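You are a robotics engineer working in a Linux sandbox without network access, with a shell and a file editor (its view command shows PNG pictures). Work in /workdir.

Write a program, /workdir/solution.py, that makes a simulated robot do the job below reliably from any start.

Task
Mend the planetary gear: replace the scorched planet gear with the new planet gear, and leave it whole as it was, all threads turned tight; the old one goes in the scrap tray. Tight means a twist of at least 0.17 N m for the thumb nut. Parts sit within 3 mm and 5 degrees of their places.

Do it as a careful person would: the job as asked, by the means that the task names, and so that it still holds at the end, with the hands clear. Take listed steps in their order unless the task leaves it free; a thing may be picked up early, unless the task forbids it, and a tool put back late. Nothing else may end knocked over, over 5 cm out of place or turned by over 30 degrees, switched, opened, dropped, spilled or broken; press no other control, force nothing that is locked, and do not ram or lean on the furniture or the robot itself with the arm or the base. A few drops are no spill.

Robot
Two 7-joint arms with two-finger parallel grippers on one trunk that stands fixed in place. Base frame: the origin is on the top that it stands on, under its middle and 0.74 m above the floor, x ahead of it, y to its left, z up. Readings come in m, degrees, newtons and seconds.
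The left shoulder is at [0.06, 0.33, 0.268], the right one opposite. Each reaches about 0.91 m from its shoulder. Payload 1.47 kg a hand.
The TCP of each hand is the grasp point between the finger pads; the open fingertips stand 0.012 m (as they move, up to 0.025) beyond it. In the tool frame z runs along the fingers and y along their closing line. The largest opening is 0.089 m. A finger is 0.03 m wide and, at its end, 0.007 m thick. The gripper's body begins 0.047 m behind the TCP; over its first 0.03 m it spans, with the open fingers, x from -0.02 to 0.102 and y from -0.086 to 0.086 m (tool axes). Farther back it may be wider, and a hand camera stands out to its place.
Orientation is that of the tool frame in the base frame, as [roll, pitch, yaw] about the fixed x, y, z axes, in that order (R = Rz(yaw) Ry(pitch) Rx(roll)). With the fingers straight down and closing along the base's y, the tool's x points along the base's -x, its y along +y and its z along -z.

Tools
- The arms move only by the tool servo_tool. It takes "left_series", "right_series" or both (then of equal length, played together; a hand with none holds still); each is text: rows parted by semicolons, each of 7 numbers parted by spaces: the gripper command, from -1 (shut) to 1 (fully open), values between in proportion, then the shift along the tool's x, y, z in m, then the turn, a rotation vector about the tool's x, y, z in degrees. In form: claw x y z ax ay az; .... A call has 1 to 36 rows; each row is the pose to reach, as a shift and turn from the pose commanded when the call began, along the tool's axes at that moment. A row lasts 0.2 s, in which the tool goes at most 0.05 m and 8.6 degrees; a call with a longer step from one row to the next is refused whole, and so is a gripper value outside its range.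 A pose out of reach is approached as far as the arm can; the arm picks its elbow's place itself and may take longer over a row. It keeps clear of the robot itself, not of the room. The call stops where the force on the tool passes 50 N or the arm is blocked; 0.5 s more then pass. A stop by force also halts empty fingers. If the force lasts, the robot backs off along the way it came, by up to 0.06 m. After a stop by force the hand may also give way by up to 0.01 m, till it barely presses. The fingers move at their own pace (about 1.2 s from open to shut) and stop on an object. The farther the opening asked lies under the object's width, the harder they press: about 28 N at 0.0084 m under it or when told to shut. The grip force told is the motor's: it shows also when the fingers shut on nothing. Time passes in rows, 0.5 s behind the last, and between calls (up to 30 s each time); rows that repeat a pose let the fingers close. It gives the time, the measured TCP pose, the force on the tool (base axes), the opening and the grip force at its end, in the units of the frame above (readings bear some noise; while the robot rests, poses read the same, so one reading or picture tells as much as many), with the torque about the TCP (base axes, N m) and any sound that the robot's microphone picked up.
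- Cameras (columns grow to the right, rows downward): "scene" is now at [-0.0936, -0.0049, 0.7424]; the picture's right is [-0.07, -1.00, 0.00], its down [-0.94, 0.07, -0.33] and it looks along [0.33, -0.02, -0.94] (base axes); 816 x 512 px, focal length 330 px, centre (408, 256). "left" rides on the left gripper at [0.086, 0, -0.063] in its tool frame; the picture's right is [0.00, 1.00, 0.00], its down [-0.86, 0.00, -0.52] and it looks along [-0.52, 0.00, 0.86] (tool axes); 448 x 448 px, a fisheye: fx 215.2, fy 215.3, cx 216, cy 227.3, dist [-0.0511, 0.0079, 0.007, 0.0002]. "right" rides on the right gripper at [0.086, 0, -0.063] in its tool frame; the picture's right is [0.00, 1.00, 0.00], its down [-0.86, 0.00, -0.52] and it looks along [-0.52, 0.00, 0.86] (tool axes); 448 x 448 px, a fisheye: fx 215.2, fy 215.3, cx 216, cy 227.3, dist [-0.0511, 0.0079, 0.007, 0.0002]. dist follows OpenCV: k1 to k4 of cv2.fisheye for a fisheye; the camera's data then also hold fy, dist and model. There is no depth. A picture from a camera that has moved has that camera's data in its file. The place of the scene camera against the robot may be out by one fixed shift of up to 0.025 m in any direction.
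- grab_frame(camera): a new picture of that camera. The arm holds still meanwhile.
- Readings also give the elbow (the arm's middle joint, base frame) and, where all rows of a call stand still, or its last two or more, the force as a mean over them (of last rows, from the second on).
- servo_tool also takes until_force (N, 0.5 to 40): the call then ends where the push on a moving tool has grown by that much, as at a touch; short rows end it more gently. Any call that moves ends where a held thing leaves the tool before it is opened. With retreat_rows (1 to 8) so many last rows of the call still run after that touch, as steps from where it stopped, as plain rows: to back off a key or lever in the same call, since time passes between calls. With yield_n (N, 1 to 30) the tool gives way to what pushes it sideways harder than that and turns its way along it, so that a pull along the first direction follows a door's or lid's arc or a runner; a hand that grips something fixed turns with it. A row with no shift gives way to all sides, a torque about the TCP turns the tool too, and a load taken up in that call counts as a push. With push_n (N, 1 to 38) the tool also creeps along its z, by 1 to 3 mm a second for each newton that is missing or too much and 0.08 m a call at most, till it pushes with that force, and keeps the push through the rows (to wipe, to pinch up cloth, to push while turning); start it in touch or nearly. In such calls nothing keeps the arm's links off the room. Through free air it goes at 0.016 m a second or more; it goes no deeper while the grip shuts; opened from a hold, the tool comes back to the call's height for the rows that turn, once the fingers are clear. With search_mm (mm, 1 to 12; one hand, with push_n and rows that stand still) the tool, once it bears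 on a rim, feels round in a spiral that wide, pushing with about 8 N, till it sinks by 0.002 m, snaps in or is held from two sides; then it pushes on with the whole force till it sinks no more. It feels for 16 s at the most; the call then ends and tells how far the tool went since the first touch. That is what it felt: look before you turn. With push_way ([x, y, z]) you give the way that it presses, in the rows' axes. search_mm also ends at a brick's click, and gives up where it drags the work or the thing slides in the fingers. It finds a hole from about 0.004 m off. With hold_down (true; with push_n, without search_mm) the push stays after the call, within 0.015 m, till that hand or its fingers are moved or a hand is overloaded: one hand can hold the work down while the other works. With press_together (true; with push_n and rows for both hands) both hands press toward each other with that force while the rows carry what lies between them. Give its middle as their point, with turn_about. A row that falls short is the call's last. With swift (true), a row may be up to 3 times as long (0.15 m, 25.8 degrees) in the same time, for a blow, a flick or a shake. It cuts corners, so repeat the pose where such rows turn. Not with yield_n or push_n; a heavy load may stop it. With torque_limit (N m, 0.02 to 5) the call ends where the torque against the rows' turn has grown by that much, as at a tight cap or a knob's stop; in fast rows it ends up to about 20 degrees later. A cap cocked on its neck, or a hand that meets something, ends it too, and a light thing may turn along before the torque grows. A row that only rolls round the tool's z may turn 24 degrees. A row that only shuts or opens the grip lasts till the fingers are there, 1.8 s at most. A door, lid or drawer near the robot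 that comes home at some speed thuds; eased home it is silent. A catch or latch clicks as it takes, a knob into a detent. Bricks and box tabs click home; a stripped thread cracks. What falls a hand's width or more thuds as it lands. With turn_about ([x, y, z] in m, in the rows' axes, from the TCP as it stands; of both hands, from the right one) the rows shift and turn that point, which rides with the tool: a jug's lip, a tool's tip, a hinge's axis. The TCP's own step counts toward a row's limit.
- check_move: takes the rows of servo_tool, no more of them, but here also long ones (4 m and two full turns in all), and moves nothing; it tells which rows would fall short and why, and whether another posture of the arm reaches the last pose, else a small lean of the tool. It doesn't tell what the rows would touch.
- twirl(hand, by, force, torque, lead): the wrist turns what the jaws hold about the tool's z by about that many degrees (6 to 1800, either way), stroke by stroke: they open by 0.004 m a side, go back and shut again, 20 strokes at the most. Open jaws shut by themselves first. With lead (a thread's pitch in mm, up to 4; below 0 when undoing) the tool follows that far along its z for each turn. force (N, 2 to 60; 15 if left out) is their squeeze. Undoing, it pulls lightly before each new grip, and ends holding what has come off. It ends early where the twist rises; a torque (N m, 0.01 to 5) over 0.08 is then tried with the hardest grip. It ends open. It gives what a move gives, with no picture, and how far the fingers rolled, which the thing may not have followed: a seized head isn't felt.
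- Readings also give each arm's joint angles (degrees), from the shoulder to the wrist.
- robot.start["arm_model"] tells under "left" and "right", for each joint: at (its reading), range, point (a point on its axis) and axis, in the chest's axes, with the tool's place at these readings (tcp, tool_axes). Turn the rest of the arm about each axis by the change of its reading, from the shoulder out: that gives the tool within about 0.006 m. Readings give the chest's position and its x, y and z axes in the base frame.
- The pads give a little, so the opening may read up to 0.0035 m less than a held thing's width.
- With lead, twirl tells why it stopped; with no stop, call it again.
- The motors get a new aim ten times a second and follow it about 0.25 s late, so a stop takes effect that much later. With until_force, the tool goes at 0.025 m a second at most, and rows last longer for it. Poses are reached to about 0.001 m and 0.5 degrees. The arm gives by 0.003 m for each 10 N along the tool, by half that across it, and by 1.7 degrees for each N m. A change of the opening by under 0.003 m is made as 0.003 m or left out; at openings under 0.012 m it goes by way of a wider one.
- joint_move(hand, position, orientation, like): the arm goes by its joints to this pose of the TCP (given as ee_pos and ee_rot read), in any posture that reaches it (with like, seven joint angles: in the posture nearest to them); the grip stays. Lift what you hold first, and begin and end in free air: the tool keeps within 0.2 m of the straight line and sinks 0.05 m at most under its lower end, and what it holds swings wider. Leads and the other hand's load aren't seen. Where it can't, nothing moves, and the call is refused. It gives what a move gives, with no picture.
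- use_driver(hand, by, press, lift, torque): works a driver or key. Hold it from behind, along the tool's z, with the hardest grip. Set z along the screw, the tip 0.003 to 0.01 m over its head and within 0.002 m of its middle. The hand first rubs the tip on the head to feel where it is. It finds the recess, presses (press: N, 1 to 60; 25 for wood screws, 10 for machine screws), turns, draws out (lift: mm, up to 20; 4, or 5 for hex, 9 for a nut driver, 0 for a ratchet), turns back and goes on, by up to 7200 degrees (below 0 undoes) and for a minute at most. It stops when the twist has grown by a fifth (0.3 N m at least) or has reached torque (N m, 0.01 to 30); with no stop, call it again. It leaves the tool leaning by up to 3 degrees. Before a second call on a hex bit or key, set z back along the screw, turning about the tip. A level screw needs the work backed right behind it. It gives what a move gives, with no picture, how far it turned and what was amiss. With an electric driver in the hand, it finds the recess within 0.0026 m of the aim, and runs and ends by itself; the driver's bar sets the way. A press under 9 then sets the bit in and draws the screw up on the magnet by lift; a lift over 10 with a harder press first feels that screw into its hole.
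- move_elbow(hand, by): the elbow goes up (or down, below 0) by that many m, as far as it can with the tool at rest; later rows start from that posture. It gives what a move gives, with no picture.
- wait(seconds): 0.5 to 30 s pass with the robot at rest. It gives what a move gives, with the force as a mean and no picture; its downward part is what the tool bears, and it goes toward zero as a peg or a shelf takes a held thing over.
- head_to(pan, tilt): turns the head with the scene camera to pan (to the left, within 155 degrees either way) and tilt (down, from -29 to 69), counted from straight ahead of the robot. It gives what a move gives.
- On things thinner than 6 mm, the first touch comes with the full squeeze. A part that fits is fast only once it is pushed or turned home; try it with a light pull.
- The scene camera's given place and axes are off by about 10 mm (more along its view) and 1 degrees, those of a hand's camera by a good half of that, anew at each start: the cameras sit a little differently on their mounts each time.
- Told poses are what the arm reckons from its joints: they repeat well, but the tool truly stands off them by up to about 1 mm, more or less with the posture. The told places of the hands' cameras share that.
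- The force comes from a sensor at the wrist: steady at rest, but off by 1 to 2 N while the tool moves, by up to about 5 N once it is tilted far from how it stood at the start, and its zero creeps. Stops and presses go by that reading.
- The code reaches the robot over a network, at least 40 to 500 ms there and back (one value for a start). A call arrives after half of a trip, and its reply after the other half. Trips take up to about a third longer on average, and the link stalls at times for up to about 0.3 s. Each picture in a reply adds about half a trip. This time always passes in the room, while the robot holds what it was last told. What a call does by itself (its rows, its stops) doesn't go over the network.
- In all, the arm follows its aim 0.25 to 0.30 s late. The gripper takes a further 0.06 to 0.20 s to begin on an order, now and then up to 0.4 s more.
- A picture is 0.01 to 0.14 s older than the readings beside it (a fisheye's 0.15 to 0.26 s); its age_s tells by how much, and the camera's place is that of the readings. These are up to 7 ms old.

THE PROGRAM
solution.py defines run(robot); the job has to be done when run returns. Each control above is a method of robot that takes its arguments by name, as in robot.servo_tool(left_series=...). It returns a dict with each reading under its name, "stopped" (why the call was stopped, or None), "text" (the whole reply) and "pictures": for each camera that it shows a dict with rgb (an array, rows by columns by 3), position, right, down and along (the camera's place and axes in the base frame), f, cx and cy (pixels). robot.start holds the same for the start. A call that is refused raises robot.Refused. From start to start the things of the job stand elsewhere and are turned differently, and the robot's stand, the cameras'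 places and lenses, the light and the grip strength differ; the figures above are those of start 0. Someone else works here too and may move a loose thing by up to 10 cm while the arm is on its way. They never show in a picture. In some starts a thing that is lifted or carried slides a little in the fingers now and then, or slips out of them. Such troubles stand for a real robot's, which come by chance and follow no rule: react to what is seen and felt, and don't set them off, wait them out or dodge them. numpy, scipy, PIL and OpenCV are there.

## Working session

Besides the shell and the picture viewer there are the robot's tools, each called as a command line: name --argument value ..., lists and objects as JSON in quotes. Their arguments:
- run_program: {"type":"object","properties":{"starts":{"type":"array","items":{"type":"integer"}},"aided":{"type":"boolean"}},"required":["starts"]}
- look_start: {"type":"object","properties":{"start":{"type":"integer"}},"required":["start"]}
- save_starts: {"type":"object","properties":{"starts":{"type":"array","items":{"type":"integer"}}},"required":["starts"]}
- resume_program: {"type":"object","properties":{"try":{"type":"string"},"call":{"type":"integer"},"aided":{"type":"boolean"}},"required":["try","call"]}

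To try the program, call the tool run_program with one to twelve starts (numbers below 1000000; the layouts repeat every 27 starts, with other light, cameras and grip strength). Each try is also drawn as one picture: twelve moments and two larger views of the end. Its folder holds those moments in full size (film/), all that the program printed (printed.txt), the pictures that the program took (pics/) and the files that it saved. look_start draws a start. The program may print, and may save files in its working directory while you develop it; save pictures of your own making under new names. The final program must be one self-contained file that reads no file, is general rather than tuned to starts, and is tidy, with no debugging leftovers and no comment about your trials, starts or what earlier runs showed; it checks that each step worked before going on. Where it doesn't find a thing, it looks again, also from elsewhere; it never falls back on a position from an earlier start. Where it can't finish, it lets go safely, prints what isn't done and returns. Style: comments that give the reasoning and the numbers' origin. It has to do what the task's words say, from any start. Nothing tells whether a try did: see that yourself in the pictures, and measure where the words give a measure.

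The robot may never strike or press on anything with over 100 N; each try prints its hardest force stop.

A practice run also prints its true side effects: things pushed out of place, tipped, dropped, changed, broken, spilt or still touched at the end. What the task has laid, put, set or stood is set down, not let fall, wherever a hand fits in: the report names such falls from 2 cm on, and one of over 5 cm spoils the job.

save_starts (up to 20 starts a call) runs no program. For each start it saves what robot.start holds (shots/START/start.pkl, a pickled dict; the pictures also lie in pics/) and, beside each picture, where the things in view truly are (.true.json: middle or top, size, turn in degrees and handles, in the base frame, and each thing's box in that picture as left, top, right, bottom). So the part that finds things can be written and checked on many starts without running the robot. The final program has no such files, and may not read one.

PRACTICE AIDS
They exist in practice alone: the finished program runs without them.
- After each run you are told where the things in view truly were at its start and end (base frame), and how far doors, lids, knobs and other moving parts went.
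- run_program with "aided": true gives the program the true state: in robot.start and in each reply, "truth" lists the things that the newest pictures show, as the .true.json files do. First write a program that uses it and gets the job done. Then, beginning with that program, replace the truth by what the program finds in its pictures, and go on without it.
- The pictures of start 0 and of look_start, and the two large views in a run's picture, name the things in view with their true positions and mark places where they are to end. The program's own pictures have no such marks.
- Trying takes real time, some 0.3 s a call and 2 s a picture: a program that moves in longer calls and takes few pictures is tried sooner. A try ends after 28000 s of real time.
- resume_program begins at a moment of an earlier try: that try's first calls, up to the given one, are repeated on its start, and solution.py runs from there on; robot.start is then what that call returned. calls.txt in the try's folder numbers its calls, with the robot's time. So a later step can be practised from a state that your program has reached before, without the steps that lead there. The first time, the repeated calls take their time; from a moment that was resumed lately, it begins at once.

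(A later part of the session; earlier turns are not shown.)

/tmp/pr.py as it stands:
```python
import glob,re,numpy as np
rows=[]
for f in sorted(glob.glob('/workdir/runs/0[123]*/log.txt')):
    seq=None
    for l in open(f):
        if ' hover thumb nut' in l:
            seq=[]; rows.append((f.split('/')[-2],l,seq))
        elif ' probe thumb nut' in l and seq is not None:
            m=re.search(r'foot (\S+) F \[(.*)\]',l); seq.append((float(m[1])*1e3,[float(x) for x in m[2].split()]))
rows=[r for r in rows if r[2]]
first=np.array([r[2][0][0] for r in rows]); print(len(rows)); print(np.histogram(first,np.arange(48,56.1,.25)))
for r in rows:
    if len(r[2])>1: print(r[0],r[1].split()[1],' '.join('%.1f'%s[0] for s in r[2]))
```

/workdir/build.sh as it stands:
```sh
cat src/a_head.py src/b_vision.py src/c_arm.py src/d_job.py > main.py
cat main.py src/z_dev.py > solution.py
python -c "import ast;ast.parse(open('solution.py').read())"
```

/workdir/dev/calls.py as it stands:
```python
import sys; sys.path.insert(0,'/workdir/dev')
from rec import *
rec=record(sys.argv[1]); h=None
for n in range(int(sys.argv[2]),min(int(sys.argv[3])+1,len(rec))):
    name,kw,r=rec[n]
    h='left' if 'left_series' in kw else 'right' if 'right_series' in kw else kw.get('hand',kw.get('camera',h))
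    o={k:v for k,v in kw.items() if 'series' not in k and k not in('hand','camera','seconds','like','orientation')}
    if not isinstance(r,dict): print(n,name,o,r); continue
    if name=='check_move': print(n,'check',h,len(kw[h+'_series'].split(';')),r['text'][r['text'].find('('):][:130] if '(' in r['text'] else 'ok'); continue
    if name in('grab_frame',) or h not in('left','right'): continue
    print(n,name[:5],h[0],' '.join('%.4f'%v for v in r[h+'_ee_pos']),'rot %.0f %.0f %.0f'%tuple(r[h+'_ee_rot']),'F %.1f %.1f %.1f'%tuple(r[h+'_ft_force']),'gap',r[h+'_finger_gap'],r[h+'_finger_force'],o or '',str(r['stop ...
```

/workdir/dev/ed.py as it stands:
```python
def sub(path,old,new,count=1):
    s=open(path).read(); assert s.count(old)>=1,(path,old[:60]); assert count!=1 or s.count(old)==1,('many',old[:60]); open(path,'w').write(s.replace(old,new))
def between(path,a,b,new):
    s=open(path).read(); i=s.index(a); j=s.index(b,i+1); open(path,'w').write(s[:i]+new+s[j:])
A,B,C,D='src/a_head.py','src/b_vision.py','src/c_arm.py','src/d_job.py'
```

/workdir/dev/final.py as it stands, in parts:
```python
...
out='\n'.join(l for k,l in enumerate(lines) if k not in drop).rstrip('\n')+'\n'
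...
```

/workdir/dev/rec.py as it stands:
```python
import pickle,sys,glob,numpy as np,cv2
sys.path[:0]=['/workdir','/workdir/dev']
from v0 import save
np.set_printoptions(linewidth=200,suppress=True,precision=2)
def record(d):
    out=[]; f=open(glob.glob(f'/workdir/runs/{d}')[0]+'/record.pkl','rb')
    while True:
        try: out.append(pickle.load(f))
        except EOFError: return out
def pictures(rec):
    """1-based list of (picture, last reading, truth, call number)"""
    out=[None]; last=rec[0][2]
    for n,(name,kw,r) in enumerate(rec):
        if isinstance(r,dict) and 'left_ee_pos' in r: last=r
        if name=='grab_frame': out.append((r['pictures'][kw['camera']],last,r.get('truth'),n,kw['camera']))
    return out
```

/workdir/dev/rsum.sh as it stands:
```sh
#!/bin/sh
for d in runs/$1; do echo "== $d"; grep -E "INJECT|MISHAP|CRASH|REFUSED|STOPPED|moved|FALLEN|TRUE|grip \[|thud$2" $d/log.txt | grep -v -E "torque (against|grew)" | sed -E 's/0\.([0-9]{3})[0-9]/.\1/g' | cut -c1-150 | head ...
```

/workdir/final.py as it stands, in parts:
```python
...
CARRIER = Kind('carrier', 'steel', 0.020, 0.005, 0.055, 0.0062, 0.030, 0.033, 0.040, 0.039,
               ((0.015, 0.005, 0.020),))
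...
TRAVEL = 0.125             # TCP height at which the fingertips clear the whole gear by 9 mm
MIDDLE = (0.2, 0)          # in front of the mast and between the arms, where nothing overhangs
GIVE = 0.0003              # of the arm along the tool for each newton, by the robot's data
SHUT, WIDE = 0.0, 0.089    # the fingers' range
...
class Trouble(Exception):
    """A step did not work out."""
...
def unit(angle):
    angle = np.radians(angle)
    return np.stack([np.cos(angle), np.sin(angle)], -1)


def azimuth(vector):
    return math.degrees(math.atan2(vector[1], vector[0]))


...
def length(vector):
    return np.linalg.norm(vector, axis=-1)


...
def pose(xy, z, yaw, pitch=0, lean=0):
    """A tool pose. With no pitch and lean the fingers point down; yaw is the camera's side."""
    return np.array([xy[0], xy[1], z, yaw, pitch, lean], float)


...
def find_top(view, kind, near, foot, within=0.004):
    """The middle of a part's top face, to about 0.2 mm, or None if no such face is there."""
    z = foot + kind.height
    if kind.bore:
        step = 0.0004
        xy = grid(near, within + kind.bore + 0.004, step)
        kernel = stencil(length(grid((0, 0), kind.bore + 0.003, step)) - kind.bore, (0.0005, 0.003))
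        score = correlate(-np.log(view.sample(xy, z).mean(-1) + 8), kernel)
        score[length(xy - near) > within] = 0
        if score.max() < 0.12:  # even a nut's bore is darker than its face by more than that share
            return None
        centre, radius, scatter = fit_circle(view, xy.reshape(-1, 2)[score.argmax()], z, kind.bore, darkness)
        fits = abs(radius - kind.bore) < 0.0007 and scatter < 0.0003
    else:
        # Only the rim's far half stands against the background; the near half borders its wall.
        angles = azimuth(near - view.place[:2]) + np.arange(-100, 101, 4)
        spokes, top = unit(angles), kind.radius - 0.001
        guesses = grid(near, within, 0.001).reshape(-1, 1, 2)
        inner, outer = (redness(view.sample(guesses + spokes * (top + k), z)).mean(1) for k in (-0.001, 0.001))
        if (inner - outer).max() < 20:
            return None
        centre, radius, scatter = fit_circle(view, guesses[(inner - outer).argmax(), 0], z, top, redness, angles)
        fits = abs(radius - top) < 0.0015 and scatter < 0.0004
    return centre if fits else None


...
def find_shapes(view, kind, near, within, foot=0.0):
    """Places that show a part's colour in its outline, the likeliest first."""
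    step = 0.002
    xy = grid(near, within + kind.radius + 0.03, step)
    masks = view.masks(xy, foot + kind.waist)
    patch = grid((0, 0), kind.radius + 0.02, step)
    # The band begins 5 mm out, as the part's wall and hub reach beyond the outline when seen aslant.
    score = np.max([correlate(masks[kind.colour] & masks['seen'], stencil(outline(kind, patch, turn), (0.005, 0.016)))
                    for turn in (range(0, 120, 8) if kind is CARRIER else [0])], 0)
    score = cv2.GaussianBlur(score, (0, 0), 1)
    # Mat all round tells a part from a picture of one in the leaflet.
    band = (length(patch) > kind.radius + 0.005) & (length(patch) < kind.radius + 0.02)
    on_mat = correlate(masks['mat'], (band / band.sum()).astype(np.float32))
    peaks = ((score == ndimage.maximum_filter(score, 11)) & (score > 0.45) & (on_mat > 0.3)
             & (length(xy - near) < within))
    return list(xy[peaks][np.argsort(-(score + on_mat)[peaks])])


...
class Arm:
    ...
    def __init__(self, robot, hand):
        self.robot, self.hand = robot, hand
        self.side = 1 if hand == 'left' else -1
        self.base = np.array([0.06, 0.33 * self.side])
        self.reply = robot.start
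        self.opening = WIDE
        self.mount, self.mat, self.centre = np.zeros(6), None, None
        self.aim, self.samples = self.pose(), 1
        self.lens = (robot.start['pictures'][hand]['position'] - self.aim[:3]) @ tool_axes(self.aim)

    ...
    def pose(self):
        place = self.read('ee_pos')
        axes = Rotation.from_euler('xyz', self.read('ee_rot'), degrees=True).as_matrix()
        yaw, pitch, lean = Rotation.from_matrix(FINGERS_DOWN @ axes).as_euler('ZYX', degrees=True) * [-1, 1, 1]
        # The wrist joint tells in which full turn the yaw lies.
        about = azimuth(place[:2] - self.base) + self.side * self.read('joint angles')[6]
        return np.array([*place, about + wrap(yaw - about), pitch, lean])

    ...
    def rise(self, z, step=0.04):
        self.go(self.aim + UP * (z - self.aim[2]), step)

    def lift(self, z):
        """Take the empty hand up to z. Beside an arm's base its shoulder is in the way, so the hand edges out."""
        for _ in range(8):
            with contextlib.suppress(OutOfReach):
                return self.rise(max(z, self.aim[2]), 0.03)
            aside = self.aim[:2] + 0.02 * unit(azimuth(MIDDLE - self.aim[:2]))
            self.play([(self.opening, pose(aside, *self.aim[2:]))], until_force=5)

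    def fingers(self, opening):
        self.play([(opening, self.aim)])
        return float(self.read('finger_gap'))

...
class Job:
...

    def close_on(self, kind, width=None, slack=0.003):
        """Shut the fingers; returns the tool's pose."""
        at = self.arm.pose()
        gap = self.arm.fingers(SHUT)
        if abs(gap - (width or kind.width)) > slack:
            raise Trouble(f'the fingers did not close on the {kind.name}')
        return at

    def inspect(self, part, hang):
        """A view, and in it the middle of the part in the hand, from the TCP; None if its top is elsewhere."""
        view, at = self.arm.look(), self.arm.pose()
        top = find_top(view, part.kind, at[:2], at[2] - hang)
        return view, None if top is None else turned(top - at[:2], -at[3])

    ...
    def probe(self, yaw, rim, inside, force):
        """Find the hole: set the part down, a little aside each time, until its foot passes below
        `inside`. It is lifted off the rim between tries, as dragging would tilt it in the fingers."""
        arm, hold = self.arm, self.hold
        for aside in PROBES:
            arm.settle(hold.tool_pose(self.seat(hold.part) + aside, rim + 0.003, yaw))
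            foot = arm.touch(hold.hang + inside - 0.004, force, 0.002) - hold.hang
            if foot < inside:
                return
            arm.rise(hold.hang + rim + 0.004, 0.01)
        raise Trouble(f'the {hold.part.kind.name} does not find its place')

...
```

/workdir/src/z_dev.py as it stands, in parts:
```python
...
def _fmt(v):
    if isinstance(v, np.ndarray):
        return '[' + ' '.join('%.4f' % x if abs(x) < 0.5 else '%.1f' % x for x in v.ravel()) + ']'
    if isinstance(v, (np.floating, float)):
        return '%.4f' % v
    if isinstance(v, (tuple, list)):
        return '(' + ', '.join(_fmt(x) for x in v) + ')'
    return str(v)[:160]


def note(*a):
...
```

```bash
cd /workdir && python - <<'E'
import sys; sys.path.insert(0,'dev')
from ed import *
between(D,"    def close_on(self","    def inspect",'''    def close_on(self, kind, width=None, slack=0.003):
        """Shut the fingers; returns the tool's pose, which may have crept by 1 mm before they touched."""
        gap = self.arm.fingers(SHUT)
        note('margin', 'gap', 1000 * (gap - (width or kind.width)), kind.name)
        if abs(gap - (width or kind.width)) > slack:
            raise Trouble(f'the fingers did not close on the {kind.name}')
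        return self.arm.pose()

''')
sub(D,'''            arm.rise(hold.hang + rim + 0.004, 0.01)
''','''            if foot > rim + 0.0012:
                # Nothing stands higher than the rim, so the part must reach lower than it did.
                hold.hang += foot - rim
                raise Trouble(f'the {hold.part.kind.name} has shifted in the fingers')
            arm.rise(hold.hang + rim + 0.004, 0.01)
''')
sub(C,'''            aside = self.aim[:2] + 0.02 * unit(azimuth(MIDDLE - self.aim[:2]))
''','''            xy = self.aim[:2]
            aside = xy + 0.012 * (unit(azimuth(MIDDLE - xy)) + unit(azimuth(min(xy - UPRIGHTS, key=length))))
''')
sub(C,'''"""Take the empty hand up to z. Beside an arm's base its shoulder is in the way, so the hand edges out."""''','''"""Take the empty hand up to z. Under a shoulder it edges away from there, towards the open middle."""''')
sub(C,"        self.base = np.array([0.06, 0.33 * self.side])\n","        self.base = UPRIGHTS[1 + self.side]\n")
sub(A,"MIDDLE = (0.2, 0)          # in front of the mast and between the arms, where nothing overhangs\n","""UPRIGHTS = np.array([(0.06, -0.33), (0, 0), (0.06, 0.33)])  # right arm's base, camera mast, left arm's base
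MIDDLE = (0.2, 0)          # in front of the mast, where nothing overhangs the bench
""")
sub(B,"fits = abs(radius - kind.bore) < 0.0007 and scatter < 0.0003","fits = -0.0006 < radius - kind.bore < 0.001 and scatter < 0.0003  # blur widens a dark spot")
sub(B,"if (inner - outer).max() < 20:","if (inner - outer).max() < 12:  # grey levels; the rim gives 25 to 75")
sub(B,"abs(radius - top) < 0.0015 and scatter < 0.0004","abs(radius - top) < 0.002 and scatter < 0.0005")
sub(B,"""    peaks = ((score == ndimage.maximum_filter(score, 11)) & (score > 0.45) & (on_mat > 0.3)
             & (length(xy - near) < within))
""","""    # About half the outline must be filled; less of the carrier's, which mirrors the mat.
    peaks = ((score == ndimage.maximum_filter(score, 11)) & (score > (0.33 if kind is CARRIER else 0.45))
             & (on_mat > 0.3) & (length(xy - near) < within))
""")
sub('src/z_dev.py',"'%.4f' % x if abs(x) < 0.5 else '%.1f' % x","'%.4f' % x if abs(x) < 0.5 else '%.2f' % x if abs(x) < 1 else '%.1f' % x")
E
grep -n "close_on" src/d_job.py; sh build.sh && python dev/final.py; awk 'length>120' final.py
```

```text
296:    def close_on(self, kind, width=None, slack=0.003):
316:        at = self.close_on(kind)
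342:        at = self.close_on(kind)
473:        hold.hang += self.close_on(kind, width, 0.005)[2] - at[2]
never called run
1739 lines
```

run_program --starts '[65,67,68,69,70,71,72,73,74,75,76,110]'

```text
start 65: the program ran to its end; ended at 1134 s after 547 calls; force stops 0; side effects: none; picture: runs/039_start65/film.png
truly, at the start (base frame, m): ring gear middle [0.155, 0.035, 0.022], turned 0.0 degrees; planet gear middle [0.2, 0.035, 0.026], turned 10.0 degrees; planet gear middle [0.133, 0.074, 0.026], turned 130.0 degrees; planet gear middle [0.158, -0.159, 0.012], turned -86.0 degrees; sun gear middle [0.155, 0.035, 0.045], turned 0.0 degrees; planet carrier middle [0.166, 0.035, 0.049], turned -90.0 degrees; thumb nut middle [0.2, 0.035, 0.056], turned -90.0 degrees; thumb nut middle [0.133, 0.074, 0.056], turned -90.0 degrees; thumb nut middle [0.132, -0.004, 0.056], turned -90.0 degrees; hand wheel middle [0.155, 0.035, 0.078], turned 0.0 degrees; scorched planet gear middle [0.132, -0.004, 0.026], turned -110.0 degrees; scrap top [0.007, -0.138, 0.004], turned -97.0 degrees; leaflet middle [0.467, -0.005, 0.133], turned -102.0 degrees
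truly, at the end (base frame, m): ring gear middle [0.155, 0.034, 0.022], turned -1.0 degrees; planet gear middle [0.2, 0.035, 0.026], turned 8.0 degrees; planet gear middle [0.133, 0.074, 0.026], turned 129.0 degrees; planet gear middle [0.133, -0.004, 0.026], turned -30.0 degrees; sun gear middle [0.155, 0.035, 0.045], turned 0.0 degrees; planet carrier middle [0.166, 0.035, 0.049], turned -90.0 degrees; thumb nut middle [0.2, 0.035, 0.056], turned 23.0 degrees; thumb nut middle [0.133, 0.074, 0.056], turned 8.0 degrees; thumb nut middle [0.132, -0.004, 0.056], turned 54.0 degrees; hand wheel middle [0.155, 0.035, 0.078], turned 0.0 degrees; scorched planet gear middle [0.005, -0.139, 0.016], turned -170.0 degrees; scrap top [0.007, -0.138, 0.004], turned -97.0 degrees; leaflet middle [0.418, -0.935, 0.133], turned -90.0 degrees; vacuum gauge middle [0.21, -0.81, 0.018], turned -90.0 degrees; gauge stand middle [0.21, -0.81, 0.005], turned -90.0 degrees; leaflet middle [0.449, 0.995, 0.133], turned -90.0 degrees
The planetary gear is mended. Thumb nuts: 0.30 N m, 0.29 N m, 0.29 N m

start 67: the program ran to its end; ended at 1239 s after 726 calls; force stops 0; side effects: none; picture: runs/039_start67/film.png
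truly, at the start (base frame, m): ring gear middle [0.155, 0.035, 0.022], turned 0.0 degrees; planet gear middle [0.2, 0.035, 0.026], turned 10.0 degrees; planet gear middle [0.133, 0.074, 0.026], turned 130.0 degrees; planet gear middle [0.089, 0.176, 0.012], turned -176.0 degrees; sun gear middle [0.155, 0.035, 0.045], turned 0.0 degrees; planet carrier middle [0.166, 0.035, 0.049], turned -90.0 degrees; thumb nut middle [0.2, 0.035, 0.056], turned -90.0 degrees; thumb nut middle [0.133, 0.074, 0.056], turned -90.0 degrees; thumb nut middle [0.132, -0.004, 0.056], turned -90.0 degrees; hand wheel middle [0.155, 0.035, 0.078], turned 0.0 degrees; scorched planet gear middle [0.132, -0.004, 0.026], turned -110.0 degrees; scrap top [0.116, -0.14, 0.004], turned 150.0 degrees; leaflet middle [0.463, 0.063, 0.133], turned -90.0 degrees; scrap tray middle [0.116, -0.14, 0.012], turned 150.0 degrees
truly, at the end (base frame, m): ring gear middle [0.155, 0.035, 0.022], turned 0.0 degrees; planet gear middle [0.2, 0.035, 0.026], turned 10.0 degrees; planet gear middle [0.133, 0.074, 0.026], turned 130.0 degrees; planet gear middle [0.132, -0.004, 0.026], turned -89.0 degrees; sun gear middle [0.155, 0.035, 0.045], turned 0.0 degrees; planet carrier middle [0.166, 0.035, 0.049], turned -90.0 degrees; thumb nut middle [0.2, 0.035, 0.056], turned 95.0 degrees; thumb nut middle [0.133, 0.074, 0.056], turned 10.0 degrees; thumb nut middle [0.132, -0.004, 0.056], turned 10.0 degrees; hand wheel middle [0.155, 0.035, 0.078], turned 45.0 degrees; scorched planet gear middle [0.115, -0.138, 0.016], turned -169.0 degrees; scrap top [0.116, -0.14, 0.004], turned 150.0 degrees; leaflet middle [0.418, -0.935, 0.133], turned -90.0 degrees; vacuum gauge middle [0.21, -0.81, 0.018], turned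 -90.0 degrees; motor driver middle [0.255, 0.855, 0.011], turned -90.0 degrees; brass thumb nut middle [0.18, 0.81, 0.007], turned -90.0 degrees
The planetary gear is mended. Thumb nuts: 0.27 N m, 0.28 N m, 0.29 N m

start 68: the program ran to its end; ended at 1199 s after 663 calls; force stops 0; side effects: none; picture: runs/039_start68/film.png
truly, at the start (base frame, m): ring gear middle [0.145, 0.065, 0.022], turned -180.0 degrees; planet gear middle [0.1, 0.065, 0.026], turned -170.0 degrees; planet gear middle [0.168, 0.026, 0.026], turned -50.0 degrees; planet gear middle [0.283, 0.182, 0.012], turned -72.0 degrees; sun gear middle [0.145, 0.065, 0.045], turned -180.0 degrees; planet carrier middle [0.134, 0.065, 0.049], turned 90.0 degrees; thumb nut middle [0.1, 0.065, 0.056], turned 90.0 degrees; thumb nut middle [0.167, 0.026, 0.056], turned 90.0 degrees; thumb nut middle [0.168, 0.104, 0.056], turned 90.0 degrees; hand wheel middle [0.145, 0.065, 0.078], turned -180.0 degrees; scorched planet gear middle [0.167, 0.104, 0.026], turned 70.0 degrees; scrap top [0.22, 0.34, 0.004], turned 90.0 degrees; scrap tray middle [0.22, 0.34, 0.012], turned 90.0 degrees
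truly, at the end (base frame, m): ring gear middle [0.145, 0.065, 0.022], turned -180.0 degrees; planet gear middle [0.1, 0.065, 0.026], turned -170.0 degrees; planet gear middle [0.168, 0.026, 0.026], turned -50.0 degrees; planet gear middle [0.167, 0.104, 0.026], turned -11.0 degrees; sun gear middle [0.145, 0.065, 0.045], turned -179.0 degrees; planet carrier middle [0.134, 0.065, 0.049], turned 89.0 degrees; thumb nut middle [0.1, 0.065, 0.056], turned -171.0 degrees; thumb nut middle [0.167, 0.026, 0.056], turned 121.0 degrees; thumb nut middle [0.167, 0.104, 0.056], turned 56.0 degrees; hand wheel middle [0.145, 0.065, 0.078], turned 180.0 degrees; scorched planet gear middle [0.226, 0.342, 0.016], turned 13.0 degrees; scrap top [0.22, 0.34, 0.004], turned 90.0 degrees; robot chassis middle [0.152, -0.895, 0.03], turned 90.0 degrees; gripper plate middle [0.185, 0.84, 0.024], turned 94.0 degrees; wheel middle [0.206, -0.76, 0.025], turned 180.0 degrees; wheel middle [0.206, -1.03, 0.025], turned 0.0 degrees
The planetary gear is mended. Thumb nuts: 0.28 N m, 0.27 N m, 0.33 N m

start 69: the program ran to its end; ended at 1174 s after 601 calls; force stops 0; side effects: none; picture: runs/039_start69/film.png
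truly, at the start (base frame, m): ring gear middle [0.155, 0.035, 0.022], turned 0.0 degrees; planet gear middle [0.2, 0.035, 0.026], turned 10.0 degrees; planet gear middle [0.133, 0.074, 0.026], turned 130.0 degrees; planet gear middle [0.156, -0.159, 0.012], turned 120.0 degrees; sun gear middle [0.155, 0.035, 0.045], turned 0.0 degrees; planet carrier middle [0.166, 0.035, 0.049], turned -90.0 degrees; thumb nut middle [0.2, 0.035, 0.056], turned -90.0 degrees; thumb nut middle [0.133, 0.074, 0.056], turned -90.0 degrees; thumb nut middle [0.132, -0.004, 0.056], turned -90.0 degrees; hand wheel middle [0.155, 0.035, 0.078], turned 0.0 degrees; scorched planet gear middle [0.132, -0.004, 0.026], turned -110.0 degrees; scrap top [0.019, -0.173, 0.004], turned 43.0 degrees; leaflet middle [0.449, 0.026, 0.133], turned -90.0 degrees
truly, at the end (base frame, m): ring gear middle [0.155, 0.035, 0.022], turned 0.0 degrees; planet gear middle [0.2, 0.035, 0.026], turned 10.0 degrees; planet gear middle [0.133, 0.074, 0.026], turned 130.0 degrees; planet gear middle [0.132, -0.004, 0.026], turned 170.0 degrees; sun gear middle [0.155, 0.035, 0.045], turned 0.0 degrees; planet carrier middle [0.166, 0.035, 0.049], turned -90.0 degrees; thumb nut middle [0.2, 0.035, 0.056], turned 55.0 degrees; thumb nut middle [0.133, 0.074, 0.056], turned -56.0 degrees; thumb nut middle [0.132, -0.004, 0.056], turned 61.0 degrees; hand wheel middle [0.155, 0.035, 0.078], turned 0.0 degrees; scorched planet gear middle [0.018, -0.172, 0.016], turned -167.0 degrees; scrap top [0.019, -0.173, 0.004], turned 43.0 degrees; leaflet middle [0.418, -0.935, 0.133], turned -90.0 degrees; vacuum gauge middle [0.21, -0.81, 0.018], turned -90.0 degrees; brass thumb nut middle [0.18, 0.865, 0.007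], turned -90.0 degrees; wheel middle [0.095, 0.86, 0.025], turned 0.0 degrees
The planetary gear is mended. Thumb nuts: 0.28 N m, 0.32 N m, 0.28 N m

start 70: the program ran to its end; ended at 1150 s after 545 calls; force stops 1, the hardest at 50 N; side effects: none; picture: runs/039_start70/film.png
truly, at the start (base frame, m): ring gear middle [0.155, 0.035, 0.022], turned 0.0 degrees; planet gear middle [0.2, 0.035, 0.026], turned 10.0 degrees; planet gear middle [0.132, 0.074, 0.026], turned 130.0 degrees; planet gear middle [0.185, -0.12, 0.012], turned -139.0 degrees; sun gear middle [0.155, 0.035, 0.045], turned 0.0 degrees; planet carrier middle [0.166, 0.035, 0.049], turned -90.0 degrees; thumb nut middle [0.2, 0.035, 0.056], turned -90.0 degrees; thumb nut middle [0.133, 0.074, 0.056], turned -90.0 degrees; thumb nut middle [0.132, -0.004, 0.056], turned -90.0 degrees; hand wheel middle [0.155, 0.035, 0.078], turned 0.0 degrees; scorched planet gear middle [0.133, -0.004, 0.026], turned -110.0 degrees; scrap top [0.022, -0.155, 0.004], turned -76.0 degrees; leaflet middle [0.349, 0.121, 0.133], turned -90.0 degrees
truly, at the end (base frame, m): ring gear middle [0.155, 0.035, 0.022], turned 0.0 degrees; planet gear middle [0.2, 0.035, 0.026], turned 10.0 degrees; planet gear middle [0.132, 0.074, 0.026], turned 130.0 degrees; planet gear middle [0.133, -0.004, 0.026], turned -69.0 degrees; sun gear middle [0.155, 0.035, 0.045], turned 1.0 degrees; planet carrier middle [0.166, 0.035, 0.049], turned -90.0 degrees; thumb nut middle [0.2, 0.035, 0.056], turned 99.0 degrees; thumb nut middle [0.133, 0.074, 0.056], turned -11.0 degrees; thumb nut middle [0.133, -0.004, 0.056], turned 14.0 degrees; hand wheel middle [0.155, 0.035, 0.078], turned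 0.0 degrees; scorched planet gear middle [0.019, -0.157, 0.016], turned -169.0 degrees; scrap top [0.022, -0.155, 0.004], turned -76.0 degrees; leaflet middle [0.419, -0.935, 0.133], turned -90.0 degrees; vacuum gauge middle [0.21, -0.81, 0.018], turned -90.0 degrees; brass thumb nut middle [0.18, 0.865, 0.007], turned -90.0 degrees; wheel middle [0.094, 0.86, 0.025], turned 0.0 degrees
The planetary gear is mended. Thumb nuts: 0.29 N m, 0.27 N m, 0.28 N m

start 71: the program ran to its end; ended at 1101 s after 584 calls; force stops 0; side effects: none; picture: runs/039_start71/film.png
truly, at the start (base frame, m): ring gear middle [0.155, 0.035, 0.022], turned 0.0 degrees; planet gear middle [0.2, 0.035, 0.026], turned 10.0 degrees; planet gear middle [0.133, 0.074, 0.026], turned 130.0 degrees; planet gear middle [0.149, -0.116, 0.012], turned 21.0 degrees; sun gear middle [0.155, 0.035, 0.045], turned 0.0 degrees; planet carrier middle [0.166, 0.035, 0.049], turned -90.0 degrees; thumb nut middle [0.2, 0.035, 0.056], turned -90.0 degrees; thumb nut middle [0.133, 0.074, 0.056], turned -90.0 degrees; thumb nut middle [0.132, -0.004, 0.056], turned -90.0 degrees; hand wheel middle [0.155, 0.035, 0.078], turned 0.0 degrees; scorched planet gear middle [0.132, -0.004, 0.026], turned -110.0 degrees; scrap top [0.042, -0.148, 0.004], turned 97.0 degrees; leaflet middle [0.445, 0.158, 0.133], turned -71.0 degrees
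truly, at the end (base frame, m): ring gear middle [0.155, 0.035, 0.022], turned 0.0 degrees; planet gear middle [0.2, 0.035, 0.026], turned 10.0 degrees; planet gear middle [0.133, 0.074, 0.026], turned 130.0 degrees; planet gear middle [0.133, -0.005, 0.026], turned 70.0 degrees; sun gear middle [0.155, 0.035, 0.045], turned 0.0 degrees; planet carrier middle [0.166, 0.035, 0.049], turned -90.0 degrees; thumb nut middle [0.2, 0.035, 0.056], turned 7.0 degrees; thumb nut middle [0.133, 0.074, 0.056], turned 11.0 degrees; thumb nut middle [0.132, -0.004, 0.056], turned 21.0 degrees; hand wheel middle [0.155, 0.035, 0.078], turned 0.0 degrees; scorched planet gear middle [0.038, -0.148, 0.016], turned -170.0 degrees; scrap top [0.042, -0.148, 0.004], turned 97.0 degrees; leaflet middle [0.418, -0.935, 0.133], turned -90.0 degrees; vacuum gauge middle [0.21, -0.81, 0.018], turned -90.0 degrees; gauge stand middle [0.21, -0.81, 0.005], turned -90.0 degrees; leaflet middle [0.449, 0.995, 0.133], turned -90.0 degrees
The planetary gear is mended. Thumb nuts: 0.28 N m, 0.29 N m, 0.30 N m

start 72: the program ran to its end; ended at 1153 s after 542 calls; force stops 0; side effects: none; picture: runs/039_start72/film.png
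truly, at the start (base frame, m): ring gear middle [0.145, -0.035, 0.022], turned -180.0 degrees; planet gear middle [0.1, -0.035, 0.026], turned -170.0 degrees; planet gear middle [0.168, -0.074, 0.026], turned -50.0 degrees; planet gear middle [0.116, 0.167, 0.012], turned 130.0 degrees; sun gear middle [0.145, -0.035, 0.045], turned -180.0 degrees; planet carrier middle [0.134, -0.035, 0.049], turned 90.0 degrees; thumb nut middle [0.1, -0.035, 0.056], turned 90.0 degrees; thumb nut middle [0.167, -0.074, 0.056], turned 90.0 degrees; thumb nut middle [0.168, 0.004, 0.056], turned 90.0 degrees; hand wheel middle [0.145, -0.035, 0.078], turned -180.0 degrees; scorched planet gear middle [0.167, 0.004, 0.026], turned 70.0 degrees; scrap top [0.22, 0.24, 0.004], turned 90.0 degrees; scrap tray middle [0.22, 0.24, 0.012], turned 90.0 degrees
truly, at the end (base frame, m): ring gear middle [0.145, -0.035, 0.022], turned -180.0 degrees; planet gear middle [0.1, -0.035, 0.026], turned -170.0 degrees; planet gear middle [0.167, -0.074, 0.026], turned -50.0 degrees; planet gear middle [0.168, 0.004, 0.026], turned -170.0 degrees; sun gear middle [0.145, -0.035, 0.045], turned 180.0 degrees; planet carrier middle [0.134, -0.034, 0.049], turned 90.0 degrees; thumb nut middle [0.1, -0.035, 0.056], turned -150.0 degrees; thumb nut middle [0.167, -0.074, 0.056], turned -171.0 degrees; thumb nut middle [0.167, 0.004, 0.056], turned -104.0 degrees; hand wheel middle [0.145, -0.035, 0.078], turned 180.0 degrees; scorched planet gear middle [0.217, 0.242, 0.016], turned 11.0 degrees; scrap top [0.22, 0.24, 0.004], turned 90.0 degrees; wheel middle [0.206, -0.86, 0.025], turned 180.0 degrees; spacer middle [0.195, -0.79, 0.027], turned 90.0 degrees; wheel chock middle [0.205, -0.86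, 0.004], turned 90.0 degrees; gear motor middle [0.285, -0.857, 0.01], turned -90.0 degrees
The planetary gear is mended. Thumb nuts: 0.27 N m, 0.32 N m, 0.30 N m

start 73: the program ran to its end; ended at 1078 s after 531 calls; force stops 0; side effects: none; picture: runs/039_start73/film.png
truly, at the start (base frame, m): ring gear middle [0.155, 0.035, 0.022], turned 0.0 degrees; planet gear middle [0.2, 0.035, 0.026], turned 10.0 degrees; planet gear middle [0.133, 0.074, 0.026], turned 130.0 degrees; planet gear middle [0.221, -0.125, 0.012], turned -88.0 degrees; sun gear middle [0.155, 0.035, 0.045], turned 0.0 degrees; planet carrier middle [0.166, 0.035, 0.049], turned -90.0 degrees; thumb nut middle [0.2, 0.035, 0.056], turned -90.0 degrees; thumb nut middle [0.133, 0.074, 0.056], turned -90.0 degrees; thumb nut middle [0.132, -0.004, 0.056], turned -90.0 degrees; hand wheel middle [0.155, 0.035, 0.078], turned 0.0 degrees; scorched planet gear middle [0.132, -0.004, 0.026], turned -110.0 degrees; scrap top [0.04, -0.17, 0.004], turned -65.0 degrees; leaflet middle [0.454, 0.001, 0.133], turned -104.0 degrees
truly, at the end (base frame, m): ring gear middle [0.155, 0.035, 0.022], turned 0.0 degrees; planet gear middle [0.2, 0.035, 0.026], turned 10.0 degrees; planet gear middle [0.133, 0.074, 0.026], turned 130.0 degrees; planet gear middle [0.133, -0.004, 0.026], turned -30.0 degrees; sun gear middle [0.155, 0.035, 0.045], turned 0.0 degrees; planet carrier middle [0.167, 0.035, 0.049], turned -90.0 degrees; thumb nut middle [0.2, 0.035, 0.056], turned 8.0 degrees; thumb nut middle [0.133, 0.074, 0.056], turned -9.0 degrees; thumb nut middle [0.132, -0.004, 0.056], turned 11.0 degrees; hand wheel middle [0.155, 0.035, 0.078], turned -37.0 degrees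; scorched planet gear middle [0.038, -0.172, 0.016], turned -168.0 degrees; scrap top [0.04, -0.17, 0.004], turned -65.0 degrees; leaflet middle [0.418, -0.935, 0.133], turned -90.0 degrees; vacuum gauge middle [0.21, -0.81, 0.018], turned -90.0 degrees; wheel middle [0.095, 0.86, 0.025], turned 0.0 degrees; gauge stand middle [0.21, -0.81, 0.005], turned -90.0 degrees
The planetary gear is mended. Thumb nuts: 0.32 N m, 0.29 N m, 0.30 N m

start 74: the program ran to its end; ended at 1140 s after 531 calls; force stops 0; side effects: none; picture: runs/039_start74/film.png
truly, at the start (base frame, m): ring gear middle [0.155, 0.035, 0.022], turned 0.0 degrees; planet gear middle [0.2, 0.035, 0.026], turned 10.0 degrees; planet gear middle [0.133, 0.074, 0.026], turned 130.0 degrees; planet gear middle [0.141, -0.095, 0.012], turned 67.0 degrees; sun gear middle [0.155, 0.035, 0.045], turned 0.0 degrees; planet carrier middle [0.166, 0.035, 0.049], turned -90.0 degrees; thumb nut middle [0.2, 0.035, 0.056], turned -90.0 degrees; thumb nut middle [0.133, 0.074, 0.056], turned -90.0 degrees; thumb nut middle [0.132, -0.004, 0.056], turned -90.0 degrees; hand wheel middle [0.155, 0.035, 0.078], turned 0.0 degrees; scorched planet gear middle [0.132, -0.004, 0.026], turned -110.0 degrees; scrap top [0.012, -0.157, 0.004], turned -68.0 degrees; leaflet middle [0.489, 0.1, 0.133], turned -96.0 degrees
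truly, at the end (base frame, m): ring gear middle [0.155, 0.035, 0.022], turned 0.0 degrees; planet gear middle [0.2, 0.035, 0.026], turned 10.0 degrees; planet gear middle [0.133, 0.074, 0.026], turned 130.0 degrees; planet gear middle [0.133, -0.004, 0.026], turned 130.0 degrees; sun gear middle [0.155, 0.035, 0.045], turned 1.0 degrees; planet carrier middle [0.167, 0.035, 0.049], turned -90.0 degrees; thumb nut middle [0.2, 0.035, 0.056], turned 14.0 degrees; thumb nut middle [0.133, 0.074, 0.056], turned 1.0 degrees; thumb nut middle [0.132, -0.004, 0.056], turned 11.0 degrees; hand wheel middle [0.155, 0.035, 0.078], turned 0.0 degrees; scorched planet gear middle [0.01, -0.157, 0.016], turned -169.0 degrees; scrap top [0.012, -0.157, 0.004], turned -68.0 degrees; leaflet middle [0.418, -0.935, 0.133], turned -90.0 degrees; vacuum gauge middle [0.21, -0.81, 0.018], turned -90.0 degrees; brass thumb nut middle [0.18, 0.865, 0.007], turned -90.0 degrees; wheel middle [0.095, 0.86, 0.025], turned 0.0 degrees
The planetary gear is mended. Thumb nuts: 0.29 N m, 0.30 N m, 0.26 N m

start 75: the program ran to its end; ended at 1114 s after 604 calls; force stops 0; side effects: none; picture: runs/039_start75/film.png
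truly, at the start (base frame, m): ring gear middle [0.155, 0.035, 0.022], turned 0.0 degrees; planet gear middle [0.2, 0.035, 0.026], turned 10.0 degrees; planet gear middle [0.133, 0.074, 0.026], turned 130.0 degrees; planet gear middle [0.044, -0.095, 0.012], turned 85.0 degrees; sun gear middle [0.155, 0.035, 0.045], turned 0.0 degrees; planet carrier middle [0.166, 0.035, 0.049], turned -90.0 degrees; thumb nut middle [0.2, 0.035, 0.056], turned -90.0 degrees; thumb nut middle [0.133, 0.074, 0.056], turned -90.0 degrees; thumb nut middle [0.132, -0.004, 0.056], turned -90.0 degrees; hand wheel middle [0.155, 0.035, 0.078], turned 0.0 degrees; scorched planet gear middle [0.132, -0.004, 0.026], turned -110.0 degrees; scrap top [0.109, -0.209, 0.004], turned -167.0 degrees; leaflet middle [0.439, -0.03, 0.133], turned -84.0 degrees; scrap tray middle [0.109, -0.209, 0.012], turned -167.0 degrees
truly, at the end (base frame, m): ring gear middle [0.155, 0.035, 0.022], turned 0.0 degrees; planet gear middle [0.2, 0.035, 0.026], turned 10.0 degrees; planet gear middle [0.133, 0.074, 0.026], turned 130.0 degrees; planet gear middle [0.133, -0.004, 0.026], turned 150.0 degrees; sun gear middle [0.155, 0.035, 0.045], turned 0.0 degrees; planet carrier middle [0.166, 0.034, 0.049], turned -90.0 degrees; thumb nut middle [0.2, 0.035, 0.056], turned 84.0 degrees; thumb nut middle [0.133, 0.074, 0.056], turned 32.0 degrees; thumb nut middle [0.132, -0.004, 0.056], turned 10.0 degrees; hand wheel middle [0.155, 0.035, 0.078], turned 0.0 degrees; scorched planet gear middle [0.108, -0.209, 0.016], turned -146.0 degrees; scrap top [0.109, -0.209, 0.004], turned -167.0 degrees; leaflet middle [0.418, -0.935, 0.133], turned -90.0 degrees; vacuum gauge middle [0.21, -0.81, 0.018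], turned -90.0 degrees; wheel middle [0.095, 0.86, 0.025], turned 0.0 degrees; spacer middle [0.105, 0.79, 0.027], turned -90.0 degrees
The planetary gear is mended. Thumb nuts: 0.30 N m, 0.28 N m, 0.35 N m

start 76: the program ran to its end; ended at 1178 s after 566 calls; force stops 0; side effects: none; picture: runs/039_start76/film.png
truly, at the start (base frame, m): ring gear middle [0.155, 0.035, 0.022], turned 0.0 degrees; planet gear middle [0.2, 0.035, 0.026], turned 10.0 degrees; planet gear middle [0.133, 0.074, 0.026], turned 130.0 degrees; planet gear middle [0.21, -0.113, 0.012], turned -23.0 degrees; sun gear middle [0.155, 0.035, 0.045], turned 0.0 degrees; planet carrier middle [0.166, 0.035, 0.049], turned -90.0 degrees; thumb nut middle [0.2, 0.035, 0.056], turned -90.0 degrees; thumb nut middle [0.133, 0.074, 0.056], turned -90.0 degrees; thumb nut middle [0.132, -0.004, 0.056], turned -90.0 degrees; hand wheel middle [0.155, 0.035, 0.078], turned 0.0 degrees; scorched planet gear middle [0.132, -0.004, 0.026], turned -110.0 degrees; scrap top [0.074, -0.147, 0.004], turned -2.0 degrees; leaflet middle [0.426, 0.116, 0.133], turned -105.0 degrees
truly, at the end (base frame, m): ring gear middle [0.155, 0.035, 0.022], turned 0.0 degrees; planet gear middle [0.2, 0.035, 0.026], turned 10.0 degrees; planet gear middle [0.133, 0.074, 0.026], turned 130.0 degrees; planet gear middle [0.133, -0.004, 0.026], turned 30.0 degrees; sun gear middle [0.155, 0.035, 0.045], turned -1.0 degrees; planet carrier middle [0.167, 0.035, 0.049], turned -90.0 degrees; thumb nut middle [0.2, 0.035, 0.056], turned 32.0 degrees; thumb nut middle [0.133, 0.074, 0.056], turned -101.0 degrees; thumb nut middle [0.132, -0.004, 0.056], turned 12.0 degrees; hand wheel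 middle [0.155, 0.035, 0.078], turned -8.0 degrees; scorched planet gear middle [0.074, -0.148, 0.016], turned -169.0 degrees; scrap top [0.074, -0.147, 0.004], turned -2.0 degrees; leaflet middle [0.418, -0.935, 0.133], turned -90.0 degrees; vacuum gauge middle [0.21, -0.81, 0.018], turned -90.0 degrees; spacer middle [0.105, 0.79, 0.027], turned -90.0 degrees; gauge stand middle [0.21, -0.81, 0.005], turned -90.0 degrees
The planetary gear is mended. Thumb nuts: 0.29 N m, 0.27 N m, 0.27 N m

start 110: the program ran to its end; ended at 1190 s after 606 calls; force stops 0; side effects: none; picture: runs/039_start110/film.png
truly, at the start (base frame, m): ring gear middle [0.145, 0.065, 0.022], turned -180.0 degrees; planet gear middle [0.1, 0.065, 0.026], turned -170.0 degrees; planet gear middle [0.168, 0.026, 0.026], turned -50.0 degrees; planet gear middle [0.215, 0.207, 0.012], turned 66.0 degrees; sun gear middle [0.145, 0.065, 0.045], turned -180.0 degrees; planet carrier middle [0.134, 0.065, 0.049], turned 90.0 degrees; thumb nut middle [0.1, 0.065, 0.056], turned 90.0 degrees; thumb nut middle [0.167, 0.026, 0.056], turned 90.0 degrees; thumb nut middle [0.168, 0.104, 0.056], turned 90.0 degrees; hand wheel middle [0.145, 0.065, 0.078], turned -180.0 degrees; scorched planet gear middle [0.167, 0.104, 0.026], turned 70.0 degrees; scrap top [0.22, 0.34, 0.004], turned 90.0 degrees; scrap tray middle [0.22, 0.34, 0.012], turned 90.0 degrees
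truly, at the end (base frame, m): ring gear middle [0.145, 0.065, 0.022], turned -180.0 degrees; planet gear middle [0.1, 0.065, 0.026], turned -169.0 degrees; planet gear middle [0.167, 0.026, 0.026], turned -50.0 degrees; planet gear middle [0.168, 0.104, 0.026], turned 132.0 degrees; sun gear middle [0.145, 0.065, 0.045], turned 179.0 degrees; planet carrier middle [0.134, 0.065, 0.049], turned 90.0 degrees; thumb nut middle [0.1, 0.065, 0.056], turned -171.0 degrees; thumb nut middle [0.167, 0.026, 0.056], turned -102.0 degrees; thumb nut middle [0.167, 0.104, 0.056], turned -129.0 degrees; hand wheel middle [0.145, 0.065, 0.078], turned 180.0 degrees; scorched planet gear middle [0.224, 0.338, 0.016], turned 12.0 degrees; scrap top [0.22, 0.34, 0.004], turned 90.0 degrees; robot chassis middle [0.152, -0.895, 0.03], turned 90.0 degrees; vacuum gauge middle [0.09, 0.91, 0.018], turned 90.0 degrees; gripper plate middle [0.185, 0.84, 0.024], turned 94.0 degrees; wheel middle [0.206, -0.76, 0.025], turned 180.0 degrees
The planetary gear is mended. Thumb nuts: 0.34 N m, 0.28 N m, 0.29 N m
```

```bash
cd /workdir; sh dev/rsum.sh '039_*' '|EDGE' 16; python /tmp/pr.py | grep 039_
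```

```text
== runs/039_start110
 582s c297 p37 EDGE [.229 .337 .145 .000 -11.7 -0.60]
 585s c299 p37 EDGE [.239 .326 .202 .000 -11.8 -0.60]
 589s c301 p37 EDGE [.249 .313 .232 -.000 -11.8 -0.50]
 592s c303 p37 EDGE [.259 .299 .259 .000 -11.7 -.400]
 594s c305 p37 EDGE [.269 .284 .285 -.100 -11.8 -.300]
 597s c307 p37 EDGE [.277 .267 .307 -.000 -11.8 -.300]
 600s c309 p37 EDGE [.284 .253 .329 .000 -11.8 -.300]
 603s c311 p37 EDGE [.291 .237 .349 .000 -11.8 -.300]
== runs/039_start65
== runs/039_start67
 483s c247 p31 STOPPED servo_tool stopped in row 9 (left hand): the arm was blocked (arm near the other arm); the commanded pose is now the measured o
 483s c247 p31 MISHAP new planet Trouble('stopped in row 9 (left hand): the arm was blocked (arm near the other arm); the commanded pose is now the me
 539s c297 p39 STOPPED servo_tool stopped in row 11 (right hand): the held thing left the tool; the commanded pose is now the measured one
 539s c297 p39 MISHAP carrier Astray('the fingers are empty')
 554s c312 p42 FALLEN carrier [.258 -.074 .024] [.200 .202 0.96]
 563s c314 p42 grip [.264 -.068 .046 45.0 .000 .000] .034 [-.002 -.000] 16.5389 .030
 673s c405 p61 MISHAP thumb nut Trouble('the thumb nut does not stay in its place')
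 725s c456 p73 MISHAP thumb nut Trouble('the thumb nut does not stay in its place')
 740s c471 p76 FALLEN thumb nut [.231 -.104 .011] [.000 .000 1.0]
 744s c473 p76 grip [.231 -.104 .030 .000 .000 .000] .030 [.000 .000] .000 .022
== runs/039_start68
 548s c296 p37 EDGE [.229 .341 .136 .100 -11.8 -0.80]
 551s c298 p37 EDGE [.239 .329 .195 .100 -11.7 -0.50]
 553s c300 p37 EDGE [.249 .316 .223 .100 -11.7 -0.60]
 556s c302 p37 EDGE [.259 .302 .251 .100 -11.7 -.300]
 558s c304 p37 EDGE [.269 .288 .277 .000 -11.7 -.300]
 560s c306 p37 EDGE [.277 .273 .300 .100 -11.7 -.300]
 563s c308 p37 EDGE [.285 .257 .323 .100 -11.6 -.200]
 565s c310 p37 EDGE [.292 .241 .343 .100 -11.6 -.100]
 702s c412 p51 MISHAP thumb nut Trouble('the thumb nut has slid in the fingers')
== runs/039_start69
 765s c390 p50 MISHAP thumb nut Trouble('the thumb nut has slid in the fingers')
 807s c420 p56 MISHAP thumb nut Trouble('the thumb nut has slid in the fingers')
== runs/039_start70
 454s c189 p22 STOPPED servo_tool stopped in row 3 (left hand): the force on the tool passed its limit at 50 N (the readings are from after the stop);
 454s c189 p22 MISHAP thumb nut Trouble('stopped in row 3 (left hand): the force on the tool passed its limit at 50 N (the readings are from after the
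 459s c194 p23 MISHAP thumb nut Trouble('the hand met something on its way down')
== runs/039_start71
 509s c259 p34 STOPPED servo_tool stopped in row 1 (left hand): the held thing left the tool; the commanded pose is now the measured one
 509s c259 p34 MISHAP new planet Astray('the fingers are empty')
 526s c274 p37 FALLEN new planet [.148 -.116 .012] [.000 .000 1.0]
 533s c276 p37 grip [.148 -.116 .038 .000 .000 .000] .038 [.000 .000] .000 .024
== runs/039_start72
== runs/039_start73
== runs/039_start74
== runs/039_start75
 732s c394 p50 MISHAP thumb nut Trouble('the thumb nut has slid in the fingers')
 771s c424 p56 MISHAP thumb nut Trouble('the thumb nut has slid in the fingers')
== runs/039_start76
1110s c523 p59 MISHAP hand wheel Trouble('the hand wheel has slid in the fingers')
039_start65 c319 52.1 50.7
039_start65 c393 52.5 50.3
039_start68 c576 53.3 50.5
```

```bash
cd /workdir && grep -v margin runs/039_start70/log.txt | grep -B4 -A9 "STOPPED servo_tool stopped in row 3 (left hand): the force" | cut -c1-150; python dev/calls.py 039_start70 184 200 | cut -c1-140; for r in 69 75; do grep -v margin runs/039_start$r/log.txt | grep -E "picked thumb|hover thumb|set down thumb" | tail -12 | cut -c1-120; echo; done
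```

```text
 336s c151 p20 set down thumb nut 0.0001 True
 340s c155 p21 parked ([0.2036 0.1741], 0.0000) [0.2035 0.1752] -18.3000
 352s c164 p22 gripped thumb nut expected [-0.0002 0.0003] seen [-0.0008 0.0000] above 0.0002
 446s c185 p22 unscrewed 15
 454s c189 p22 STOPPED servo_tool stopped in row 3 (left hand): the force on the tool passed its limit at 50 N (the readings are from after the stop);
 454s c189 p22 MISHAP thumb nut Trouble('stopped in row 3 (left hand): the force on the tool passed its limit at 50 N (the readings are from after the
 457s c193 p23 over spot thumb nut [0.3472 -0.1488] -22.5000 0.0362
 459s c194 p23 MISHAP thumb nut Trouble('the hand met something on its way down')
 463s c198 p24 over spot thumb nut [0.3192 -0.2088] -22.5000 0.0365
 468s c200 p24 set down thumb nut -0.0006 True
 472s c204 p25 parked ([0.3199 -0.2087], 0.0000) [0.3192 -0.2087] 49.2000
 486s c213 p26 gripped carrier expected [0.0001 0.0005] seen [-0.0003 0.0003] above 0.0004
 497s c219 p27 over spot carrier [0.4032 -0.1728] 0.0000 0.0362
 502s c221 p27 set down carrier 0.0004 True
184 servo l 0.1324 0.0745 0.0930 rot -180 0 72 F -0.4 -0.3 0.1 gap 0.0228 27.9  
185 servo l 0.1323 0.0737 0.0939 rot -180 0 72 F -0.4 -0.4 0.0 gap 0.0228 27.7  
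186 servo l 0.1325 0.0744 0.0926 rot -180 0 72 F -0.5 -0.4 0.2 gap 0.0228 28.3 {'until_force': 10} 
187 check left 24 ok
188 servo l 0.3185 -0.1186 0.0887 rot -180 0 -10 F -0.5 -0.2 0.0 gap 0.0228 27.6  
189 servo l 0.3286 -0.1269 0.0715 rot -179 0 -14 F -0.5 -0.5 0.3 gap 0.0228 28.4  in row 3 (left hand): the force on the tool passed its lim
190 check left 5 ok
191 servo l 0.3483 -0.1492 0.0693 rot -180 -0 -22 F -1.4 -0.2 1.2 gap 0.0228 28.1  
192 wait l 0.3480 -0.1488 0.0689 rot -180 0 -22 F -0.7 -0.3 0.1 gap 0.0228 28.6  
194 servo l 0.3476 -0.1492 0.0599 rot -180 0 -22 F -0.6 -0.3 0.5 gap 0.0228 28.2 {'until_force': 5} in row 4 (left hand): the force on the t
195 check left 7 ok
196 servo l 0.3203 -0.2091 0.0688 rot -180 0 -22 F -0.8 -0.7 0.0 gap 0.0228 27.8  
197 wait l 0.3205 -0.2091 0.0692 rot 180 -0 -22 F -0.5 -0.4 -0.1 gap 0.0228 27.4  
199 servo l 0.3207 -0.2090 0.0407 rot 180 -0 -22 F -0.6 -0.2 0.2 gap 0.0228 28.0 {'until_force': 5} 
200 servo l 0.3199 -0.2090 0.0321 rot 180 -0 -22 F -0.3 -0.1 0.5 gap 0.0228 27.7 {'until_force': 2} in row 7 (left hand): the force on the t
 603s c313 p44 picked thumb nut expected [-0.0002 -0.0000] seen [-0.0005 -0.0001]
 610s c318 p45 hover thumb nut [-0.0005 -0.0001] [-0.0006 -0.0001] 0.0596
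 755s c384 p49 picked thumb nut expected [-0.0001 -0.0000] seen [0.0000 -0.0003]
 765s c390 p50 hover thumb nut [0.0000 -0.0003] [-0.0050 0.0001] 0.0595
 777s c397 p51 set down thumb nut -0.0030 True
 798s c414 p55 picked thumb nut expected [0.0004 0.0000] seen [0.0002 -0.0006]
 807s c420 p56 hover thumb nut [0.0002 -0.0006] [-0.0008 -0.0003] 0.0594
 816s c426 p57 set down thumb nut 0.0002 True
 836s c443 p61 picked thumb nut expected [0.0002 0.0000] seen [-0.0003 -0.0004]
 842s c448 p62 hover thumb nut [-0.0003 -0.0004] [-0.0006 -0.0000] 0.0594
 992s c515 p66 picked thumb nut expected [0.0003 -0.0000] seen [0.0001 -0.0001]
 998s c520 p67 hover thumb nut [0.0001 -0.0001] [0.0002 -0.0001] 0.0592

 577s c322 p44 picked thumb nut expected [-0.0003 -0.0000] seen [-0.0007 -0.0001]
 582s c327 p45 hover thumb nut [-0.0007 -0.0001] [-0.0010 -0.0002] 0.0596
 721s c388 p49 picked thumb nut expected [0.0001 0.0000] seen [-0.0002 -0.0000]
 732s c394 p50 hover thumb nut [-0.0002 -0.0000] [-0.0061 -0.0001] 0.0596
 744s c401 p51 set down thumb nut -0.0041 True
 763s c418 p55 picked thumb nut expected [-0.0000 -0.0000] seen [-0.0003 -0.0002]
 771s c424 p56 hover thumb nut [-0.0003 -0.0002] [-0.0014 -0.0002] 0.0587
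 780s c430 p57 set down thumb nut -0.0004 True
 798s c447 p61 picked thumb nut expected [0.0003 0.0000] seen [-0.0002 -0.0000]
 804s c452 p62 hover thumb nut [-0.0002 -0.0000] [-0.0006 -0.0001] 0.0594
 936s c515 p66 picked thumb nut expected [0.0002 0.0000] seen [-0.0005 0.0001]
 942s c520 p67 hover thumb nut [-0.0005 0.0001] [-0.0006 -0.0001] 0.0597
```

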